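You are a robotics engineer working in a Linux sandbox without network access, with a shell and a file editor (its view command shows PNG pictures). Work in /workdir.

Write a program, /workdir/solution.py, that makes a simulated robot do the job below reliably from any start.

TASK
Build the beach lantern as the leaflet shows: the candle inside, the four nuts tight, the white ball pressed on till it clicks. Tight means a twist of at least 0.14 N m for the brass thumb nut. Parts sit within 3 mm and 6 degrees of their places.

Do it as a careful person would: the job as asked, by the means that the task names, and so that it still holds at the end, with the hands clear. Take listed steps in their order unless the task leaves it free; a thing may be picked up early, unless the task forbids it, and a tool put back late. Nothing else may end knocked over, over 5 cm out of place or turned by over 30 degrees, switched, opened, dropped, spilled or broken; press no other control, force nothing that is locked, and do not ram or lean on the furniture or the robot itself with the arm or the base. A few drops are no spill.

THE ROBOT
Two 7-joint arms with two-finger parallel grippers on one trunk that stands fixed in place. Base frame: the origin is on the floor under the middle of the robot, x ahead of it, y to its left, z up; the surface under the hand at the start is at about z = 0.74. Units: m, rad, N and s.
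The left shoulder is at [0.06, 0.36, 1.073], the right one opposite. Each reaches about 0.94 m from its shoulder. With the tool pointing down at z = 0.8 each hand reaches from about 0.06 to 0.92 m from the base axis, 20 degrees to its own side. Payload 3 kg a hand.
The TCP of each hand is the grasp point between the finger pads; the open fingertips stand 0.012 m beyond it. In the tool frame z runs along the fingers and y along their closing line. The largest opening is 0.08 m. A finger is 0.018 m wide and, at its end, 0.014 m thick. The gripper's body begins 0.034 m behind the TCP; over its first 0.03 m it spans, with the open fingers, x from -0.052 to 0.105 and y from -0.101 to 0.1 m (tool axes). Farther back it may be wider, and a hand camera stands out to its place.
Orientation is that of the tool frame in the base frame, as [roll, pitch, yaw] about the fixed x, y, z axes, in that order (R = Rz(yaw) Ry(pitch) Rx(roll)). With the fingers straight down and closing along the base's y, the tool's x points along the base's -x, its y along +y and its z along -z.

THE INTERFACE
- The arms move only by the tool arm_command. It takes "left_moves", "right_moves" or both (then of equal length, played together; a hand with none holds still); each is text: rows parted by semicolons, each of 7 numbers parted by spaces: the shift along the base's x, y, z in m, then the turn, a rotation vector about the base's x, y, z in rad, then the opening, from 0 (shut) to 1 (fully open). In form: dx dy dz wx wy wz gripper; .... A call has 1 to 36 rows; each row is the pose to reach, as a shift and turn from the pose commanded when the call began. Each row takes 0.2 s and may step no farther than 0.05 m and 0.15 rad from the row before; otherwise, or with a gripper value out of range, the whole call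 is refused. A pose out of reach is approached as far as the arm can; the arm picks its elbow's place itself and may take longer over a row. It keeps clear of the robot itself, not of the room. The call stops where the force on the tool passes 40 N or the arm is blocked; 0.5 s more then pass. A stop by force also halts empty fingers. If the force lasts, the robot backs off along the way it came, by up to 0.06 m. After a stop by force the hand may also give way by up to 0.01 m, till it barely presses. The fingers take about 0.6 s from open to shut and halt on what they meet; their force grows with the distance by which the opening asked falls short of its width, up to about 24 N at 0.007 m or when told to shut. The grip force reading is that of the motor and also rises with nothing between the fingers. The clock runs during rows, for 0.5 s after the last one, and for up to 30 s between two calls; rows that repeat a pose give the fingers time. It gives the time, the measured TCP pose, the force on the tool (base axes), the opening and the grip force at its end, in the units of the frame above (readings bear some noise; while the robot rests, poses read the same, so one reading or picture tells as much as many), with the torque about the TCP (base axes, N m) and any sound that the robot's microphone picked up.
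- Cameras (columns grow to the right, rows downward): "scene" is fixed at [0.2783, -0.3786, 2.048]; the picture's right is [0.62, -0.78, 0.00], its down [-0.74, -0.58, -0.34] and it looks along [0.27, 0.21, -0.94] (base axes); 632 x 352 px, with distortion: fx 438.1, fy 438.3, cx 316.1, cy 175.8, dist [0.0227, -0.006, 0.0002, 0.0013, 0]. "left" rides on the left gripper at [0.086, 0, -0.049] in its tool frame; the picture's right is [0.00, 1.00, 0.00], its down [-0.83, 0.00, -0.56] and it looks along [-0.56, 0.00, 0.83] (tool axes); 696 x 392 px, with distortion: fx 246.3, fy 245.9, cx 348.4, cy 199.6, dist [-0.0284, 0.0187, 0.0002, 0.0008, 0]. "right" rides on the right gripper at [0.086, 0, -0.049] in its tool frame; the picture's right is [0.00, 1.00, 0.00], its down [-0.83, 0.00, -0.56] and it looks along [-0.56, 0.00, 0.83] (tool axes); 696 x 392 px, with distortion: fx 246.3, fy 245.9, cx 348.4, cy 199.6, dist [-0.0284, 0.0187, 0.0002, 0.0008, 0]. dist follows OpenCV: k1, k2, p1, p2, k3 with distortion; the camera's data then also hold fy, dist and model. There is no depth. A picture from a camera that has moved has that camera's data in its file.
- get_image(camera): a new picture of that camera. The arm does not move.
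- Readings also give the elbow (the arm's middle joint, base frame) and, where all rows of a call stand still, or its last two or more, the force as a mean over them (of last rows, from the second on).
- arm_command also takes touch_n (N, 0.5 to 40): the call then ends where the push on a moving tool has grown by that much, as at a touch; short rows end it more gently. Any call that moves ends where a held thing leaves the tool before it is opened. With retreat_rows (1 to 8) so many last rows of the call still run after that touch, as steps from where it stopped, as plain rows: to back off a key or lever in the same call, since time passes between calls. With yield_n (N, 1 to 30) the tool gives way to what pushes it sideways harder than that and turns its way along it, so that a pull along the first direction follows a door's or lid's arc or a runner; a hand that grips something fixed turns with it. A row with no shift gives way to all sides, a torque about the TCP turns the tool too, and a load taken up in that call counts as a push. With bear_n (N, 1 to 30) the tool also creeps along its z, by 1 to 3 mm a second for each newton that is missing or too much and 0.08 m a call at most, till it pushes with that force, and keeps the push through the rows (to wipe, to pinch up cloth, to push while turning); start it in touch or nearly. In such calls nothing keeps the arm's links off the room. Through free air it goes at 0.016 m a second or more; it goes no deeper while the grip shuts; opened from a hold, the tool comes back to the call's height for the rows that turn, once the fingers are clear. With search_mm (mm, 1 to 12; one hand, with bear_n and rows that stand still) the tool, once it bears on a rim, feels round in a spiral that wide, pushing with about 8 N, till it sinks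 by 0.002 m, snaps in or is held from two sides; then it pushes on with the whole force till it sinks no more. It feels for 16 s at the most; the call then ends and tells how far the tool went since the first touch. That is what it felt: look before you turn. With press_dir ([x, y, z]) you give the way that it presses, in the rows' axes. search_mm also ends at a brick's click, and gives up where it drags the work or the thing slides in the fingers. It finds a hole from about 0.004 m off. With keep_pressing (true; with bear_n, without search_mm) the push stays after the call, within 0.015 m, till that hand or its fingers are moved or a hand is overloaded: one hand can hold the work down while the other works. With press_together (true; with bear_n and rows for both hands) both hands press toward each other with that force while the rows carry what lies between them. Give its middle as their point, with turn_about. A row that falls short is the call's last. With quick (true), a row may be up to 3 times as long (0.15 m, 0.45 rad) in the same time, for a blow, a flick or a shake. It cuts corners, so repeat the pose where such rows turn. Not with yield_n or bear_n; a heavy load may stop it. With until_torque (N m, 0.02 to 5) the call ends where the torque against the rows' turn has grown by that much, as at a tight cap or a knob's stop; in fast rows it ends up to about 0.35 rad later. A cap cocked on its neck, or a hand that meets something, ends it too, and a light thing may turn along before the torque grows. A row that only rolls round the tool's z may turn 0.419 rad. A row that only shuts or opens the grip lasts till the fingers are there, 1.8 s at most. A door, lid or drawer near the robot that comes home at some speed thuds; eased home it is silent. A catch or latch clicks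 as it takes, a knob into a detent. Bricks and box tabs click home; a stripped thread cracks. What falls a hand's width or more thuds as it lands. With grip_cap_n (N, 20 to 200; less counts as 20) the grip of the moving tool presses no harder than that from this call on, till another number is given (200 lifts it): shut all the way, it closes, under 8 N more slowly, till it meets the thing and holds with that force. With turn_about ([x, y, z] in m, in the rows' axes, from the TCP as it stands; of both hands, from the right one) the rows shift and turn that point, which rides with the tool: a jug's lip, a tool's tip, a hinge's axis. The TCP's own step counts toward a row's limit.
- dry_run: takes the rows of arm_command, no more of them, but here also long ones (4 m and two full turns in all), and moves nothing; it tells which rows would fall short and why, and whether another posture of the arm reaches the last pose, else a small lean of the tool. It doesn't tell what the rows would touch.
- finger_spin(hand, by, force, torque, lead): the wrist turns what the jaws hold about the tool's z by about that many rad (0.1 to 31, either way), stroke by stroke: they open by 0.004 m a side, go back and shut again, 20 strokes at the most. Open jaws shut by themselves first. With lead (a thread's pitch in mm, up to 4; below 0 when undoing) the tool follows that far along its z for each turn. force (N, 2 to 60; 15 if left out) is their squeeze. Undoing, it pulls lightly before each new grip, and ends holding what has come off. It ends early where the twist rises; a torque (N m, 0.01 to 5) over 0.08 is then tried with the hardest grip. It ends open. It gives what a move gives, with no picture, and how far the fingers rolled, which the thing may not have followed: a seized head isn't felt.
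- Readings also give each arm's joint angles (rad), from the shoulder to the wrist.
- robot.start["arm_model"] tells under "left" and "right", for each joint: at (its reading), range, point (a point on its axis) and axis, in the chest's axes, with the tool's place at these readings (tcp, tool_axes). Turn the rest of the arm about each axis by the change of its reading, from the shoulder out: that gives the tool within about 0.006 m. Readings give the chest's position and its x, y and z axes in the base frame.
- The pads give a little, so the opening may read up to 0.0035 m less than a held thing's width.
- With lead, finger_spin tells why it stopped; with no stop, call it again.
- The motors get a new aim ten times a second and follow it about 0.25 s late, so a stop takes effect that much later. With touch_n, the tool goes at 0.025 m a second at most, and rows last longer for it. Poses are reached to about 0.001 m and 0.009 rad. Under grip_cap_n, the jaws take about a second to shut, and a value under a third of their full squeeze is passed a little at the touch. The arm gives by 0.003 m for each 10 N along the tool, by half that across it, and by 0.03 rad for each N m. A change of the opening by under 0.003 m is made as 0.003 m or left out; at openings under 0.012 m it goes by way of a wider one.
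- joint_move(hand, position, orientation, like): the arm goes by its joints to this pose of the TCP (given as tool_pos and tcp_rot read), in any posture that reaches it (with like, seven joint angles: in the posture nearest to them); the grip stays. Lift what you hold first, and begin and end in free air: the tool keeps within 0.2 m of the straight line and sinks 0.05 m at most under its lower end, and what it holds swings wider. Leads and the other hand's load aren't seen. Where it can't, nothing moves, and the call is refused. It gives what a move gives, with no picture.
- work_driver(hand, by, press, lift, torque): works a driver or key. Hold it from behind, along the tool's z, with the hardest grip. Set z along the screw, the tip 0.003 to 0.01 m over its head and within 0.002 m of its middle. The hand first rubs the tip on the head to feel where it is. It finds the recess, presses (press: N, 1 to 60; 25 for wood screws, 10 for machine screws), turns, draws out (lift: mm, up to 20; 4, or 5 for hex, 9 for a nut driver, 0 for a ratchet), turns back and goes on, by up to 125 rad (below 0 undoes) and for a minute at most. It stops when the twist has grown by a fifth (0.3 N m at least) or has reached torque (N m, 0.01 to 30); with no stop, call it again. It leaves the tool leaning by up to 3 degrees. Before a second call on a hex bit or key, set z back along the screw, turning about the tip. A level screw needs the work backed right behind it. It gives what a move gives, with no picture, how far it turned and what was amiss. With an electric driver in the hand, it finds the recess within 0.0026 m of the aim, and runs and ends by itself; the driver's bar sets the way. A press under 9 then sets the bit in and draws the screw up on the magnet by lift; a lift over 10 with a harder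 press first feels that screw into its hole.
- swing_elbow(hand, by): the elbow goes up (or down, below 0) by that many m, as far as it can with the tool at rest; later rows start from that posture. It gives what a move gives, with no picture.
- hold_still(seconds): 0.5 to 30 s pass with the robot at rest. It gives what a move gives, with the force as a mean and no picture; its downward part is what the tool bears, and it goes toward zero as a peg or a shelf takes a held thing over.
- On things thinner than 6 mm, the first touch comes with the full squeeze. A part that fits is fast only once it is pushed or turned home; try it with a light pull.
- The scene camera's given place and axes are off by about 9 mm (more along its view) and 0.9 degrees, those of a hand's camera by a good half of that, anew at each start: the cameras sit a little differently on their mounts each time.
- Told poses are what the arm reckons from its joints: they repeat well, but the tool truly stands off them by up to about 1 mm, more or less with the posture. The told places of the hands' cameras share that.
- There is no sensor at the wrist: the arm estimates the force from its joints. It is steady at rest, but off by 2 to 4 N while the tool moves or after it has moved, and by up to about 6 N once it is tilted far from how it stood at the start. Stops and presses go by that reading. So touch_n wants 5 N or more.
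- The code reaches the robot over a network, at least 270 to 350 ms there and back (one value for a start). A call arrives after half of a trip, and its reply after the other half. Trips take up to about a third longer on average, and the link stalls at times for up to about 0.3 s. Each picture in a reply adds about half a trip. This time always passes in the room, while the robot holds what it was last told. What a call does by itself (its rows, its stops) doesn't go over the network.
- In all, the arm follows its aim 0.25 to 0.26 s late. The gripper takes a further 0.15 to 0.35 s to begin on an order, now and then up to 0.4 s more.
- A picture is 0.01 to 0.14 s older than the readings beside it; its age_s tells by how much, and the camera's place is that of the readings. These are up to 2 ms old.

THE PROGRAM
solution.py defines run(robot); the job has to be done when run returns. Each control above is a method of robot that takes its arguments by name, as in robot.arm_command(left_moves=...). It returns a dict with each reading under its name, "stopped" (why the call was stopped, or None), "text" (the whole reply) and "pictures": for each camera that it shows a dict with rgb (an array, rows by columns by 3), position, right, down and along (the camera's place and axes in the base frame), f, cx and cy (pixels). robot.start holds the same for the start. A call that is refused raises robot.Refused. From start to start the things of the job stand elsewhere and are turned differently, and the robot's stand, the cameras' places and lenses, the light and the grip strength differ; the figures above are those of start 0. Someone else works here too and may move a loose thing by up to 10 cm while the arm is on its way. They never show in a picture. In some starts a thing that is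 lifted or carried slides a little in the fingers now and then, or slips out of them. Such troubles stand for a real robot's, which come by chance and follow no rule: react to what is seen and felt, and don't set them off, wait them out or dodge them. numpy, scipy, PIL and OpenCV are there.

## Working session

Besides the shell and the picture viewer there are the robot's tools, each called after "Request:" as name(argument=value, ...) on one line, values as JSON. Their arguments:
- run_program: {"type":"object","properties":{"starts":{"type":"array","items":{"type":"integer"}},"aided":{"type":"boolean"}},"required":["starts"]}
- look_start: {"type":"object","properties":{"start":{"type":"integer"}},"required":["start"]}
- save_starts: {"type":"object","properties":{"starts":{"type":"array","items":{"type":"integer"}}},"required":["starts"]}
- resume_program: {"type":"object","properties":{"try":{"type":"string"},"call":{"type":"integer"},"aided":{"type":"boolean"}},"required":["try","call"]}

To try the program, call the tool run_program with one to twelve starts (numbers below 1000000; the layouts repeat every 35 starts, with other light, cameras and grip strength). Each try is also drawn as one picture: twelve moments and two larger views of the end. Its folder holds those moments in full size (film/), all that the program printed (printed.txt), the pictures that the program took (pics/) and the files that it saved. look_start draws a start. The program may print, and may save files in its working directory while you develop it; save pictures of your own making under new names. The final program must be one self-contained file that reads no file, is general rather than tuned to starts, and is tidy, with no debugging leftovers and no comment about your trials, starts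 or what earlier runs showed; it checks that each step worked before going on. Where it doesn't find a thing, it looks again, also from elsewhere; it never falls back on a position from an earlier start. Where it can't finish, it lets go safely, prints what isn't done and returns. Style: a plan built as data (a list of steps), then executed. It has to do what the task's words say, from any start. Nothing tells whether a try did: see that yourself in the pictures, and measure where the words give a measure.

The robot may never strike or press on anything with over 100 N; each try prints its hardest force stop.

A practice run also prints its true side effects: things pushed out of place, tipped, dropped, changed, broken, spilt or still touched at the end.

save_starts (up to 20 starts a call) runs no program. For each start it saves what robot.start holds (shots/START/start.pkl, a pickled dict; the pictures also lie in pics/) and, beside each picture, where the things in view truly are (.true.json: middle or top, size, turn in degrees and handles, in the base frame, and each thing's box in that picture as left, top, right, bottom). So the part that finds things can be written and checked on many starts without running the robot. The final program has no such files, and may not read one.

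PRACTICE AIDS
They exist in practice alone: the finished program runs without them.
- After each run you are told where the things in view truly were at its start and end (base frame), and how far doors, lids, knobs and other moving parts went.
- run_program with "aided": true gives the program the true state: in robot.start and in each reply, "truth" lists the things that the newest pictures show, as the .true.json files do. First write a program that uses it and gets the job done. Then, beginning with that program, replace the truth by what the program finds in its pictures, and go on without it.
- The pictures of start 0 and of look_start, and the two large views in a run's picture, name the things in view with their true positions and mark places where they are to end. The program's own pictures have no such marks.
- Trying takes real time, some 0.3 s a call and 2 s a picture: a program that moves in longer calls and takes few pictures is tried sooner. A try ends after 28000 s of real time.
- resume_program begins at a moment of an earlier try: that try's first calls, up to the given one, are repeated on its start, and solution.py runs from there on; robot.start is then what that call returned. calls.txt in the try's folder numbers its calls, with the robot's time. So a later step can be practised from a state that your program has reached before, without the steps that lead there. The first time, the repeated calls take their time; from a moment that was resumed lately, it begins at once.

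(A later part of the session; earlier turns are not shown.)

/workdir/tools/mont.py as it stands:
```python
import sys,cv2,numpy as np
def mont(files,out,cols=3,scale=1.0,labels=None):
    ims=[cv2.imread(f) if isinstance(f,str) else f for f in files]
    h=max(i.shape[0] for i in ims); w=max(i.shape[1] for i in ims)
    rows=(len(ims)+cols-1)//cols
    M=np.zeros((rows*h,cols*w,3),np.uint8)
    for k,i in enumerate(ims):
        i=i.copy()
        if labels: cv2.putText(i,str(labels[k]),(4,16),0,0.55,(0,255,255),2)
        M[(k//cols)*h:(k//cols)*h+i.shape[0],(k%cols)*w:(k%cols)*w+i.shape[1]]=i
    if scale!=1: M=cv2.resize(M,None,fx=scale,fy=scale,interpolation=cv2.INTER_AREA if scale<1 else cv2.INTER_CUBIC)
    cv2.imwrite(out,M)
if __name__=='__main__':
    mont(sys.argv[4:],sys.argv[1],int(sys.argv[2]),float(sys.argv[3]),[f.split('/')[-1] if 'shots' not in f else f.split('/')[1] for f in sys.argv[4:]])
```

Request:
run_program(starts=[200,201,202,203,204,205,206,207,208,209])

```text
start 200: the program ran to its end; ended at 1994 s after 677 calls; force stops 0; side effects: none; picture: runs/029_start200/film.png
truly, at the start (base frame, m): lantern base middle [0.638, -0.059, 0.809], turned -78.0 degrees; grooved post middle [0.631, 0.074, 0.802], turned -89.0 degrees; sea-glass pane middle [0.733, 0.09, 0.795], turned 0.0 degrees; grooved post middle [0.63, 0.124, 0.802], turned -89.0 degrees; sea-glass pane middle [0.733, 0.14, 0.795], turned 0.0 degrees; grooved post middle [0.629, 0.174, 0.802], turned -89.0 degrees; sea-glass pane middle [0.733, 0.19, 0.795], turned 0.0 degrees; grooved post middle [0.628, 0.224, 0.802], turned -89.0 degrees; sea-glass pane middle [0.733, 0.24, 0.795], turned 0.0 degrees; brass candle cup middle [0.726, -0.239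, 0.749], turned -63.0 degrees; cream votive candle middle [0.431, -0.05, 0.769], turned 103.0 degrees; top frame middle [0.569, -0.422, 0.745], turned 128.0 degrees; copper hood middle [0.822, -0.436, 0.768], turned -150.0 degrees; brass thumb nut middle [0.553, 0.08, 0.746], turned 169.0 degrees; brass thumb nut middle [0.815, 0.123, 0.746], turned -126.0 degrees; brass thumb nut middle [0.507, -0.208, 0.746], turned -80.0 degrees
truly, at the end (base frame, m): lantern base middle [0.457, -0.014, 0.809], turned -52.0 degrees; grooved post middle [0.391, -0.005, 0.808], turned -52.0 degrees; grooved post middle [0.449, -0.079, 0.808], turned 37.0 degrees; sea-glass pane middle [0.486, -0.05, 0.809], turned -142.0 degrees; grooved post middle [0.523, -0.022, 0.808], turned 128.0 degrees; sea-glass pane middle [0.42, -0.042, 0.809], turned -52.0 degrees; grooved post middle [0.466, 0.053, 0.808], turned -143.0 degrees; top frame middle [0.457, -0.014, 0.865], turned -142.0 degrees; copper hood middle [0.457, -0.012, 0.891], turned -67.0 degrees; brass thumb nut middle [0.449, -0.08, 0.876], turned 121.0 degrees; brass thumb nut middle [0.523, -0.022, 0.876], turned -157.0 degrees; brass thumb nut middle [0.465, 0.052, 0.876], turned -74.0 degrees; brass thumb nut middle [0.391, -0.006, 0.876], turned 178.0 degrees; white ball middle [0.457, -0.012, 0.919], turned 61.0 degrees
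Could not screw nut 4 on: the nut won't go in.
The lantern is built.

start 201: the program ran to its end; ended at 2115 s after 754 calls; force stops 0; side effects: none; picture: runs/029_start201/film.png
truly, at the start (base frame, m): lantern base middle [0.649, -0.09, 0.809], turned 18.0 degrees; grooved post middle [0.642, 0.041, 0.802], turned -84.0 degrees; sea-glass pane middle [0.753, 0.051, 0.795], turned -4.0 degrees; grooved post middle [0.637, 0.091, 0.802], turned -84.0 degrees; sea-glass pane middle [0.756, 0.101, 0.795], turned -4.0 degrees; grooved post middle [0.632, 0.141, 0.802], turned -84.0 degrees; sea-glass pane middle [0.76, 0.151, 0.795], turned -4.0 degrees; grooved post middle [0.626, 0.19, 0.802], turned -84.0 degrees; sea-glass pane middle [0.763, 0.201, 0.795], turned -4.0 degrees; brass candle cup middle [0.605, -0.259, 0.749], turned -117.0 degrees; cream votive candle middle [0.672, -0.457, 0.769], turned 12.0 degrees; top frame middle [0.724, -0.294, 0.745], turned -1.0 degrees; copper hood middle [0.474, -0.27, 0.768], turned 2.0 degrees; brass thumb nut middle [0.64, 0.269, 0.746], turned 63.0 degrees; brass thumb nut middle [0.456, 0.042, 0.746], turned 12.0 degrees; brass thumb nut middle [0.53, -0.1, 0.746], turned -132.0 degrees
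truly, at the end (base frame, m): lantern base middle [0.495, -0.024, 0.809], turned -2.0 degrees; grooved post middle [0.541, -0.073, 0.808], turned 88.0 degrees; sea-glass pane middle [0.543, -0.025, 0.809], turned -92.0 degrees; grooved post middle [0.45, 0.025, 0.808], turned -91.0 degrees; sea-glass pane middle [0.494, -0.072, 0.809], turned -1.0 degrees; grooved post middle [0.446, -0.07, 0.808], turned -2.0 degrees; sea-glass pane middle [0.449, -0.023, 0.809], turned -92.0 degrees; grooved post middle [0.544, 0.022, 0.808], turned 178.0 degrees; sea-glass pane middle [0.497, 0.024, 0.809], turned -2.0 degrees; brass candle cup middle [0.496, -0.024, 0.765], turned -70.0 degrees; cream votive candle middle [0.497, -0.026, 0.788], turned 55.0 degrees; top frame middle [0.496, -0.024, 0.865], turned -2.0 degrees; copper hood middle [0.474, -0.27, 0.768], turned 2.0 degrees; brass thumb nut middle [0.544, 0.022, 0.876], turned 24.0 degrees; brass thumb nut middle [0.447, -0.07, 0.876], turned -31.0 degrees; brass thumb nut middle [0.53, -0.1, 0.746], turned -132.0 degrees
Could not bring the base within reach: the left hand was stopped on its way.
Could not bring the base within reach: the left hand was stopped on its way.
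Could not bring the base within reach: the left hand was stopped on its way.
Could not slide post 4 over its rod: the right hand was stopped on its way.
Could not slide post 4 over its rod: the right hand was stopped on its way.
Could not screw nut 2 on: the lantern is not to be seen.
Could not screw nut 4 on: the nut can't be reached.
Could not screw nut 4 on: the nut can't be reached.
Could not screw nut 4 on: the nut can't be reached.
Could not screw nut 4 on: the nut can't be reached.
Could not screw nut 4 on: the nut can't be reached.
Could not screw nut 4 on: the nut can't be reached.
Not done: screw nut 4 on; tighten nut 1; tighten nut 2; tighten nut 3; tighten nut 4; set the hood into the frame; set the ball on the hood's pin; press the ball till it clicks.

start 202: the program ran to its end; ended at 1894 s after 640 calls; force stops 0; side effects: none; picture: runs/029_start202/film.png
truly, at the start (base frame, m): lantern base middle [0.71, -0.037, 0.809], turned -89.0 degrees; grooved post middle [0.643, 0.121, 0.802], turned -90.0 degrees; sea-glass pane middle [0.784, 0.102, 0.795], turned 3.0 degrees; grooved post middle [0.642, 0.171, 0.802], turned -90.0 degrees; sea-glass pane middle [0.781, 0.152, 0.795], turned 3.0 degrees; grooved post middle [0.642, 0.221, 0.802], turned -90.0 degrees; sea-glass pane middle [0.778, 0.202, 0.795], turned 3.0 degrees; grooved post middle [0.642, 0.271, 0.802], turned -90.0 degrees; sea-glass pane middle [0.775, 0.252, 0.795], turned 3.0 degrees; brass candle cup middle [0.499, -0.089, 0.749], turned 14.0 degrees; cream votive candle middle [0.566, -0.288, 0.769], turned -141.0 degrees; top frame middle [0.788, -0.237, 0.745], turned -90.0 degrees; copper hood middle [0.806, -0.385, 0.768], turned -162.0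 degrees; brass thumb nut middle [0.542, 0.06, 0.746], turned 156.0 degrees; brass thumb nut middle [0.656, -0.211, 0.746], turned 14.0 degrees; brass thumb nut middle [0.89, 0.232, 0.746], turned -123.0 degrees
truly, at the end (base frame, m): lantern base middle [0.512, -0.073, 0.809], turned -109.0 degrees; grooved post middle [0.483, -0.013, 0.808], turned -109.0 degrees; sea-glass pane middle [0.557, -0.089, 0.809], turned -109.0 degrees; grooved post middle [0.452, -0.103, 0.808], turned -19.0 degrees; sea-glass pane middle [0.497, -0.118, 0.809], turned -19.0 degrees; grooved post middle [0.542, -0.134, 0.808], turned 70.0 degrees; sea-glass pane middle [0.467, -0.059, 0.809], turned -109.0 degrees; brass candle cup middle [0.512, -0.074, 0.765], turned 40.0 degrees; cream votive candle middle [0.512, -0.076, 0.788], turned -116.0 degrees; top frame middle [0.513, -0.073, 0.865], turned -110.0 degrees; copper hood middle [0.514, -0.073, 0.891], turned -120.0 degrees; brass thumb nut middle [0.452, -0.102, 0.876], turned 124.0 degrees; brass thumb nut middle [0.483, -0.013, 0.876], turned 27.0 degrees; brass thumb nut middle [0.541, -0.133, 0.876], turned 14.0 degrees; brass thumb nut middle [0.572, -0.044, 0.876], turned 101.0 degrees; white ball middle [0.514, -0.073, 0.919], turned -79.0 degrees
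Could not screw nut 3 on: the nut is not where it was.
Could not screw nut 4 on: the lantern is not to be seen.
The lantern is built.

start 203: the program ran to its end; ended at 1356 s after 708 calls; force stops 0; side effects: none; picture: runs/029_start203/film.png
truly, at the start (base frame, m): lantern base middle [0.698, -0.164, 0.809], turned -86.0 degrees; grooved post middle [0.628, 0.022, 0.802], turned -91.0 degrees; sea-glass pane middle [0.777, 0.044, 0.795], turned -1.0 degrees; grooved post middle [0.629, 0.072, 0.802], turned -91.0 degrees; sea-glass pane middle [0.778, 0.094, 0.795], turned -1.0 degrees; grooved post middle [0.63, 0.122, 0.802], turned -91.0 degrees; sea-glass pane middle [0.778, 0.144, 0.795], turned -1.0 degrees; grooved post middle [0.632, 0.172, 0.802], turned -91.0 degrees; sea-glass pane middle [0.779, 0.194, 0.795], turned -1.0 degrees; brass candle cup middle [0.58, -0.264, 0.749], turned -85.0 degrees; cream votive candle middle [0.534, -0.386, 0.769], turned -134.0 degrees; top frame middle [0.769, -0.339, 0.745], turned -91.0 degrees; copper hood middle [0.769, -0.494, 0.768], turned 147.0 degrees; brass thumb nut middle [0.527, -0.162, 0.746], turned 99.0 degrees; brass thumb nut middle [0.683, 0.041, 0.746], turned 82.0 degrees; brass thumb nut middle [0.606, -0.154, 0.746], turned -94.0 degrees
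truly, at the end (base frame, m): lantern base middle [0.512, -0.015, 0.809], turned -84.0 degrees; grooved post middle [0.471, -0.067, 0.808], turned 6.0 degrees; sea-glass pane middle [0.777, 0.045, 0.795], turned -1.0 degrees; grooved post middle [0.461, 0.026, 0.808], turned -84.0 degrees; sea-glass pane middle [0.778, 0.095, 0.795], turned -1.0 degrees; grooved post middle [0.564, -0.056, 0.808], turned 96.0 degrees; sea-glass pane middle [0.778, 0.145, 0.795], turned -1.0 degrees; grooved post middle [0.554, 0.036, 0.808], turned -174.0 degrees; sea-glass pane middle [0.759, 0.194, 0.806], turned -1.0 degrees; brass candle cup middle [0.511, -0.016, 0.765], turned -63.0 degrees; cream votive candle middle [0.51, -0.015, 0.788], turned -97.0 degrees; top frame middle [0.769, -0.339, 0.745], turned -91.0 degrees; copper hood middle [0.769, -0.494, 0.768], turned 147.0 degrees; brass thumb nut middle [0.527, -0.162, 0.746], turned 99.0 degrees; brass thumb nut middle [0.683, 0.041, 0.746], turned 82.0 degrees; brass thumb nut middle [0.606, -0.154, 0.746], turned -94.0 degrees
Could not slide post 2 over its rod: no post is to be seen.
Could not slide pane 1 into its grooves: the pane won't go in.
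Could not slide pane 1 into its grooves: the pane won't go in.
Could not slide pane 1 into its grooves: the pane won't go in.
Could not slide pane 1 into its grooves: the pane won't go in.
Could not slide pane 1 into its grooves: the pane won't go in.
Could not slide pane 1 into its grooves: the pane won't go in.
Not done: slide pane 1 into its grooves; slide pane 2 into its grooves; slide pane 3 into its grooves; slide pane 4 into its grooves; lay the top frame on; screw nut 1 on; screw nut 2 on; screw nut 3 on; screw nut 4 on; tighten nut 1; tighten nut 2; tighten nut 3; tighten nut 4; set the hood into the frame; set the ball on the hood's pin; press the ball till it clicks.

start 204: the program ran to its end; ended at 1755 s after 579 calls; force stops 0; side effects: none; picture: runs/029_start204/film.png
truly, at the start (base frame, m): lantern base middle [0.404, -0.319, 0.809], turned 118.0 degrees; grooved post middle [0.469, 0.012, 0.802], turned -114.0 degrees; sea-glass pane middle [0.731, 0.03, 0.795], turned -5.0 degrees; grooved post middle [0.489, 0.058, 0.802], turned -114.0 degrees; sea-glass pane middle [0.735, 0.08, 0.795], turned -5.0 degrees; grooved post middle [0.51, 0.104, 0.802], turned -114.0 degrees; sea-glass pane middle [0.739, 0.13, 0.795], turned -5.0 degrees; grooved post middle [0.53, 0.149, 0.802], turned -114.0 degrees; sea-glass pane middle [0.743, 0.179, 0.795], turned -5.0 degrees; brass candle cup middle [0.581, -0.216, 0.749], turned -104.0 degrees; cream votive candle middle [0.494, -0.107, 0.769], turned -164.0 degrees; top frame middle [0.752, -0.304, 0.745], turned -94.0 degrees; copper hood middle [0.796, -0.495, 0.768], turned 77.0 degrees; brass thumb nut middle [0.606, -0.094, 0.746], turned 120.0 degrees; brass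 thumb nut middle [0.709, -0.104, 0.746], turned 122.0 degrees; brass thumb nut middle [0.692, -0.199, 0.746], turned 57.0 degrees
truly, at the end (base frame, m): lantern base middle [0.438, -0.1, 0.809], turned 174.0 degrees; grooved post middle [0.386, -0.142, 0.808], turned -6.0 degrees; grooved post middle [0.397, -0.048, 0.808], turned -96.0 degrees; grooved post middle [0.489, -0.058, 0.808], turned 175.0 degrees; sea-glass pane middle [0.434, -0.148, 0.809], turned -6.0 degrees; grooved post middle [0.48, -0.152, 0.808], turned 84.0 degrees; sea-glass pane middle [0.392, -0.095, 0.809], turned -96.0 degrees; top frame middle [0.438, -0.1, 0.865], turned -96.0 degrees; copper hood middle [0.439, -0.099, 0.891], turned 146.0 degrees; brass thumb nut middle [0.49, -0.058, 0.876], turned 100.0 degrees; brass thumb nut middle [0.48, -0.152, 0.876], turned 122.0 degrees; brass thumb nut middle [0.396, -0.049, 0.876], turned 59.0 degrees; brass thumb nut middle [0.387, -0.142, 0.876], turned 167.0 degrees; white ball middle [0.439, -0.099, 0.919], turned 75.0 degrees; peg strip middle [0.5, 0.081, 0.755], turned -114.0 degrees
Could not stand the candle in the cup: the candle is not where it was.
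The lantern is built.

start 205: the program ran to its end; ended at 1722 s after 547 calls; force stops 1, the hardest at 56 N; side effects: none; picture: runs/029_start205/film.png
truly, at the start (base frame, m): lantern base middle [0.703, -0.058, 0.809], turned 73.0 degrees; grooved post middle [0.663, 0.088, 0.802], turned -90.0 degrees; sea-glass pane middle [0.771, 0.079, 0.795], turned 4.0 degrees; grooved post middle [0.663, 0.138, 0.802], turned -90.0 degrees; sea-glass pane middle [0.767, 0.129, 0.795], turned 4.0 degrees; grooved post middle [0.663, 0.188, 0.802], turned -90.0 degrees; sea-glass pane middle [0.764, 0.178, 0.795], turned 4.0 degrees; grooved post middle [0.663, 0.238, 0.802], turned -90.0 degrees; sea-glass pane middle [0.761, 0.228, 0.795], turned 4.0 degrees; brass candle cup middle [0.676, -0.187, 0.749], turned 60.0 degrees; cream votive candle middle [0.545, -0.125, 0.769], turned -21.0 degrees; top frame middle [0.788, -0.238, 0.745], turned -90.0 degrees; copper hood middle [0.792, -0.445, 0.768], turned 161.0 degrees; brass thumb nut middle [0.774, 0.32, 0.746], turned -132.0 degrees; brass thumb nut middle [0.837, -0.354, 0.746], turned -124.0 degrees; brass thumb nut middle [0.546, 0.039, 0.746], turned 70.0 degrees
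truly, at the end (base frame, m): lantern base middle [0.431, -0.03, 0.809], turned 124.0 degrees; grooved post middle [0.367, -0.017, 0.808], turned -56.0 degrees; grooved post middle [0.418, -0.095, 0.808], turned 33.0 degrees; grooved post middle [0.445, 0.035, 0.808], turned -146.0 degrees; sea-glass pane middle [0.458, -0.07, 0.809], turned -146.0 degrees; grooved post middle [0.496, -0.043, 0.808], turned 124.0 degrees; sea-glass pane middle [0.393, -0.056, 0.809], turned -57.0 degrees; top frame middle [0.432, -0.03, 0.865], turned -56.0 degrees; copper hood middle [0.433, -0.029, 0.891], turned -105.0 degrees; brass thumb nut middle [0.366, -0.016, 0.876], turned 157.0 degrees; brass thumb nut middle [0.444, 0.036, 0.876], turned -91.0 degrees; brass thumb nut middle [0.418, -0.095, 0.876], turned 52.0 degrees; brass thumb nut middle [0.496, -0.043, 0.876], turned -147.0 degrees; white ball middle [0.433, -0.029, 0.919], turned -103.0 degrees
The lantern is built.

start 206: the program ran to its end; ended at 2180 s after 749 calls; force stops 0; side effects: none; picture: runs/029_start206/film.png
truly, at the start (base frame, m): lantern base middle [0.657, -0.085, 0.809], turned -78.0 degrees; grooved post middle [0.618, 0.115, 0.802], turned -86.0 degrees; sea-glass pane middle [0.717, 0.129, 0.795], turned 2.0 degrees; grooved post middle [0.615, 0.165, 0.802], turned -86.0 degrees; sea-glass pane middle [0.715, 0.179, 0.795], turned 2.0 degrees; grooved post middle [0.611, 0.215, 0.802], turned -86.0 degrees; sea-glass pane middle [0.714, 0.229, 0.795], turned 2.0 degrees; grooved post middle [0.608, 0.265, 0.802], turned -86.0 degrees; sea-glass pane middle [0.712, 0.279, 0.795], turned 2.0 degrees; brass candle cup middle [0.518, -0.105, 0.749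], turned -63.0 degrees; cream votive candle middle [0.903, -0.371, 0.769], turned -37.0 degrees; top frame middle [0.738, -0.237, 0.745], turned -90.0 degrees; copper hood middle [0.63, -0.367, 0.768], turned -7.0 degrees; brass thumb nut middle [0.467, 0.034, 0.746], turned 97.0 degrees; brass thumb nut middle [0.741, 0.061, 0.749], turned -106.0 degrees; brass thumb nut middle [0.579, -0.284, 0.746], turned 9.0 degrees
truly, at the end (base frame, m): lantern base middle [0.472, 0.038, 0.809], turned -86.0 degrees; grooved post middle [0.522, -0.005, 0.808], turned 93.0 degrees; sea-glass pane middle [0.47, 0.086, 0.809], turned 3.0 degrees; grooved post middle [0.423, 0.083, 0.808], turned -87.0 degrees; sea-glass pane middle [0.476, -0.008, 0.809], turned 4.0 degrees; grooved post middle [0.428, -0.012, 0.808], turned 4.0 degrees; grooved post middle [0.516, 0.089, 0.808], turned -177.0 degrees; sea-glass pane middle [0.426, 0.036, 0.809], turned -87.0 degrees; brass candle cup middle [0.473, 0.038, 0.765], turned -60.0 degrees; cream votive candle middle [0.474, 0.037, 0.788], turned 26.0 degrees; top frame middle [0.472, 0.038, 0.865], turned -87.0 degrees; copper hood middle [0.473, 0.04, 0.891], turned 43.0 degrees; brass thumb nut middle [0.428, -0.012, 0.876], turned 73.0 degrees; brass thumb nut middle [0.522, -0.005, 0.876], turned -39.0 degrees; brass thumb nut middle [0.422, 0.082, 0.876], turned 56.0 degrees; brass thumb nut middle [0.516, 0.088, 0.876], turned -10.0 degrees
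Could not lay the top frame on: the top frame is not where it was.
Could not screw nut 4 on: the hand met something on its way to the nut.
The lantern is built.

start 207: the program ran to its end; ended at 2117 s after 698 calls; force stops 0; side effects: none; picture: runs/029_start207/film.png
truly, at the start (base frame, m): lantern base middle [0.602, -0.143, 0.809], turned 3.0 degrees; grooved post middle [0.72, 0.035, 0.802], turned -91.0 degrees; sea-glass pane middle [0.819, 0.071, 0.795], turned -7.0 degrees; grooved post middle [0.721, 0.085, 0.802], turned -91.0 degrees; sea-glass pane middle [0.825, 0.12, 0.795], turned -7.0 degrees; grooved post middle [0.722, 0.135, 0.802], turned -91.0 degrees; sea-glass pane middle [0.831, 0.17, 0.795], turned -7.0 degrees; grooved post middle [0.723, 0.185, 0.802], turned -91.0 degrees; sea-glass pane middle [0.838, 0.22, 0.795], turned -7.0 degrees; brass candle cup middle [0.896, -0.344, 0.749], turned 180.0 degrees; cream votive candle middle [0.895, -0.431, 0.769], turned -24.0 degrees; top frame middle [0.759, -0.277, 0.745], turned -86.0 degrees; copper hood middle [0.668, -0.492, 0.768], turned -158.0 degrees; brass thumb nut middle [0.601, 0.026, 0.746], turned 132.0 degrees; brass thumb nut middle [0.828, -0.229, 0.746], turned -33.0 degrees; brass thumb nut middle [0.608, -0.308, 0.746], turned -106.0 degrees
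truly, at the end (base frame, m): lantern base middle [0.48, -0.027, 0.809], turned 18.0 degrees; grooved post middle [0.45, -0.086, 0.808], turned 18.0 degrees; grooved post middle [0.42, 0.003, 0.808], turned -72.0 degrees; sea-glass pane middle [0.495, -0.071, 0.809], turned -161.0 degrees; grooved post middle [0.51, 0.033, 0.808], turned -162.0 degrees; sea-glass pane middle [0.436, -0.041, 0.809], turned -71.0 degrees; grooved post middle [0.54, -0.056, 0.808], turned -161.0 degrees; sea-glass pane middle [0.464, 0.018, 0.809], turned 19.0 degrees; top frame middle [0.48, -0.027, 0.865], turned -71.0 degrees; copper hood middle [0.481, -0.027, 0.891], turned -80.0 degrees; brass thumb nut middle [0.539, -0.057, 0.876], turned 139.0 degrees; brass thumb nut middle [0.42, 0.003, 0.876], turned -8.0 degrees; brass thumb nut middle [0.509, 0.033, 0.876], turned -88.0 degrees; brass thumb nut middle [0.45, -0.086, 0.876], turned 6.0 degrees; white ball middle [0.481, -0.027, 0.919], turned -107.0 degrees
Could not slide post 1 over its rod: the left hand was stopped on its way.
Could not slide post 2 over its rod: the left hand was stopped on its way.
The lantern is built.

start 208: the program ran to its end; ended at 1330 s after 686 calls; force stops 0; side effects: none; picture: runs/029_start208/film.png
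truly, at the start (base frame, m): lantern base middle [0.535, -0.109, 0.809], turned -133.0 degrees; grooved post middle [0.553, 0.042, 0.802], turned -90.0 degrees; sea-glass pane middle [0.759, 0.061, 0.795], turned 13.0 degrees; grooved post middle [0.552, 0.092, 0.802], turned -90.0 degrees; sea-glass pane middle [0.747, 0.11, 0.795], turned 13.0 degrees; grooved post middle [0.552, 0.142, 0.802], turned -90.0 degrees; sea-glass pane middle [0.736, 0.159, 0.795], turned 13.0 degrees; grooved post middle [0.552, 0.192, 0.802], turned -90.0 degrees; sea-glass pane middle [0.724, 0.207, 0.795], turned 13.0 degrees; brass candle cup middle [0.877, -0.359, 0.749], turned -120.0 degrees; cream votive candle middle [0.714, -0.027, 0.769], turned 86.0 degrees; top frame middle [0.744, -0.274, 0.745], turned -94.0 degrees; copper hood middle [0.572, -0.492, 0.768], turned 106.0 degrees; brass thumb nut middle [0.596, -0.267, 0.746], turned -19.0 degrees; brass thumb nut middle [0.764, -0.026, 0.754], turned 54.0 degrees; brass thumb nut middle [0.659, -0.075, 0.746], turned -84.0 degrees
truly, at the end (base frame, m): lantern base middle [0.447, -0.069, 0.809], turned -149.0 degrees; grooved post middle [0.383, -0.052, 0.808], turned -62.0 degrees; sea-glass pane middle [0.759, 0.061, 0.795], turned 13.0 degrees; grooved post middle [0.431, -0.132, 0.808], turned 31.0 degrees; sea-glass pane middle [0.747, 0.11, 0.795], turned 13.0 degrees; grooved post middle [0.512, -0.084, 0.808], turned 121.0 degrees; sea-glass pane middle [0.755, 0.162, 0.806], turned 14.0 degrees; grooved post middle [0.464, -0.004, 0.808], turned -147.0 degrees; sea-glass pane middle [0.724, 0.207, 0.795], turned 13.0 degrees; brass candle cup middle [0.448, -0.068, 0.765], turned 59.0 degrees;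 cream votive candle middle [0.447, -0.067, 0.788], turned 83.0 degrees; top frame middle [0.744, -0.274, 0.745], turned -94.0 degrees; copper hood middle [0.572, -0.492, 0.768], turned 106.0 degrees; brass thumb nut middle [0.596, -0.267, 0.746], turned -19.0 degrees; brass thumb nut middle [0.764, -0.026, 0.754], turned 54.0 degrees; brass thumb nut middle [0.659, -0.075, 0.746], turned -84.0 degrees
Could not slide pane 1 into its grooves: the pane won't go in.
Could not slide pane 1 into its grooves: the pane won't go in.
Could not slide pane 1 into its grooves: the pane won't go in.
Could not slide pane 1 into its grooves: the pane won't go in.
Could not slide pane 1 into its grooves: the pane won't go in.
Could not slide pane 1 into its grooves: the pane won't go in.
Not done: slide pane 1 into its grooves; slide pane 2 into its grooves; slide pane 3 into its grooves; slide pane 4 into its grooves; lay the top frame on; screw nut 1 on; screw nut 2 on; screw nut 3 on; screw nut 4 on; tighten nut 1; tighten nut 2; tighten nut 3; tighten nut 4; set the hood into the frame; set the ball on the hood's pin; press the ball till it clicks.

start 209: the program ran to its end; ended at 1899 s after 637 calls; force stops 0; side effects: none; picture: runs/029_start209/film.png
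truly, at the start (base frame, m): lantern base middle [0.635, -0.025, 0.809], turned -173.0 degrees; grooved post middle [0.472, 0.12, 0.802], turned -125.0 degrees; sea-glass pane middle [0.727, 0.089, 0.795], turned -1.0 degrees; grooved post middle [0.501, 0.161, 0.802], turned -125.0 degrees; sea-glass pane middle [0.728, 0.139, 0.795], turned -1.0 degrees; grooved post middle [0.529, 0.202, 0.802], turned -125.0 degrees; sea-glass pane middle [0.729, 0.189, 0.795], turned -1.0 degrees; grooved post middle [0.558, 0.243, 0.802], turned -125.0 degrees; sea-glass pane middle [0.73, 0.239, 0.795], turned -1.0 degrees; brass candle cup middle [0.574, -0.33, 0.749], turned -164.0 degrees; cream votive candle middle [0.517, -0.404, 0.769], turned -160.0 degrees; top frame middle [0.733, -0.276, 0.745], turned -91.0 degrees; copper hood middle [0.773, -0.404, 0.768], turned 1.0 degrees; brass thumb nut middle [0.808, 0.115, 0.746], turned 95.0 degrees; brass thumb nut middle [0.635, -0.197, 0.746], turned 51.0 degrees; brass thumb nut middle [0.511, -0.084, 0.746], turned 66.0 degrees
truly, at the end (base frame, m): lantern base middle [0.539, -0.03, 0.809], turned 139.0 degrees; grooved post middle [0.544, -0.097, 0.808], turned 49.0 degrees; sea-glass pane middle [0.509, -0.065, 0.809], turned -41.0 degrees; grooved post middle [0.473, -0.035, 0.808], turned -41.0 degrees; grooved post middle [0.605, -0.026, 0.808], turned 140.0 degrees; sea-glass pane middle [0.569, 0.005, 0.809], turned -42.0 degrees; top frame middle [0.539, -0.03, 0.865], turned -42.0 degrees; copper hood middle [0.54, -0.03, 0.891], turned 52.0 degrees; brass thumb nut middle [0.543, -0.097, 0.876], turned 56.0 degrees; brass thumb nut middle [0.472, -0.035, 0.876], turned 64.0 degrees; brass thumb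 nut middle [0.605, -0.026, 0.876], turned 85.0 degrees; brass thumb nut middle [0.534, 0.036, 0.876], turned 19.0 degrees; white ball middle [0.54, -0.03, 0.919], turned -66.0 degrees; peg strip middle [0.515, 0.181, 0.755], turned -125.0 degrees
Could not set the cup into the base: the cup is not where it was.
Could not slide pane 4 into its grooves: the pane is not where it was.
The lantern is built.
```

```bash
cd /workdir; cp solution.py /tmp/final_029.py; cp -r src /tmp/src_029; head -5 runs/029_start208/calls.txt; ls runs/029_start208/pics | wc -l; cat tools/data.py | head -50
```

```text
1 1.5 s arm_command
2 3.9 s arm_command
3 5.7 s joint_move
4 8.5 s arm_command
5 8.8 s get_image
540
import pickle,sys,glob,time,os
sys.path.insert(0,'/workdir/tools')
exec(''.join(open(f).read() for f in sorted(glob.glob('/workdir/src/*.py'))))
from mont import mont
np.set_printoptions(precision=3,suppress=True,linewidth=200)
SETS={s:'007' for s in (0,1,3,9,11,21)}; SETS.update({s:'008' for s in (4,7,10,13,16,19,22,25,27,30,32)})
class FakeArm:
    def __init__(s,name): s.name=name; s.gap=0.08; s.mount=MOUNT; s.mount_error=np.eye(4); s.held=None; s.wood=unit(np.array([1.0,0.62,0.27]))
def load(s,cal=True):
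    log,truth=pickle.load(open(f'/workdir/runs/{SETS[s]}_start{s}/log.pkl','rb'))
    arms={h:FakeArm(h) for h in('left','right')}; V=[]
    for tag,h,c,r in log:
        if tag not in('survey','cal'): continue
        arms[h].gap=r[h+'_finger_gap']; v=View(c,arms[h]); v.tag=tag; v.h=h; v.r=r; V.append(v)
    if cal:
        E=pickle.load(open('/workdir/tools/E2.pkl','rb'))
        for h in arms: arms[h].mount_error=twist(E[s,h])
    return V,arms,truth
def tp(truth,n,k=0):
    t=[t for t in truth if t['name']==n][k]; return upright(*t['centre'][:2],t['foot_top_z'][0],np.radians(t['yaw']))
def bgr(v): return (v.light**(1/2.2)*255+0.5).astype(np.uint8)[:,:,::-1].copy()
def rot(im): return cv2.rotate(im,cv2.ROTATE_180)
import json
def from_png(f,arm):
    c=json.load(open(f.replace('.png','.json'))); c['rgb']=cv2.imread(f)[:,:,::-1].copy(); return View(c,arm)
def overlay(v,items,half=45,scale=6,gain=1.2,centre=None,blockers=()):
    """items: (shape, world pose)"""
    P=[]
    for sh,pl in items:
        s=Sighting(v,sh,lambda x:inverse(v.camera)@pl,blockers); P.append(s.predict(None))
    P=np.vstack(P)
    c=np.round((P.min(0)+P.max(0))/2) if centre is None else np.array(centre,float)
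    if half is None: half=int(np.ptp(P,axis=0).max()/2+8); scale=480/(2*half+1)
    im=cv2.getRectSubPix(np.clip(bgr(v)*gain,0,255).astype('u1'),(2*half+1,2*half+1),tuple(c.astype(float)))
    im=cv2.resize(im,None,fx=scale,fy=scale,interpolation=cv2.INTER_CUBIC)
    for p in P: cv2.circle(im,tuple((((p-c+half+0.5)*scale-0.5)*4).round().astype(int)),4,(255,0,255),-1,cv2.LINE_AA,2)
    return rot(im)
```

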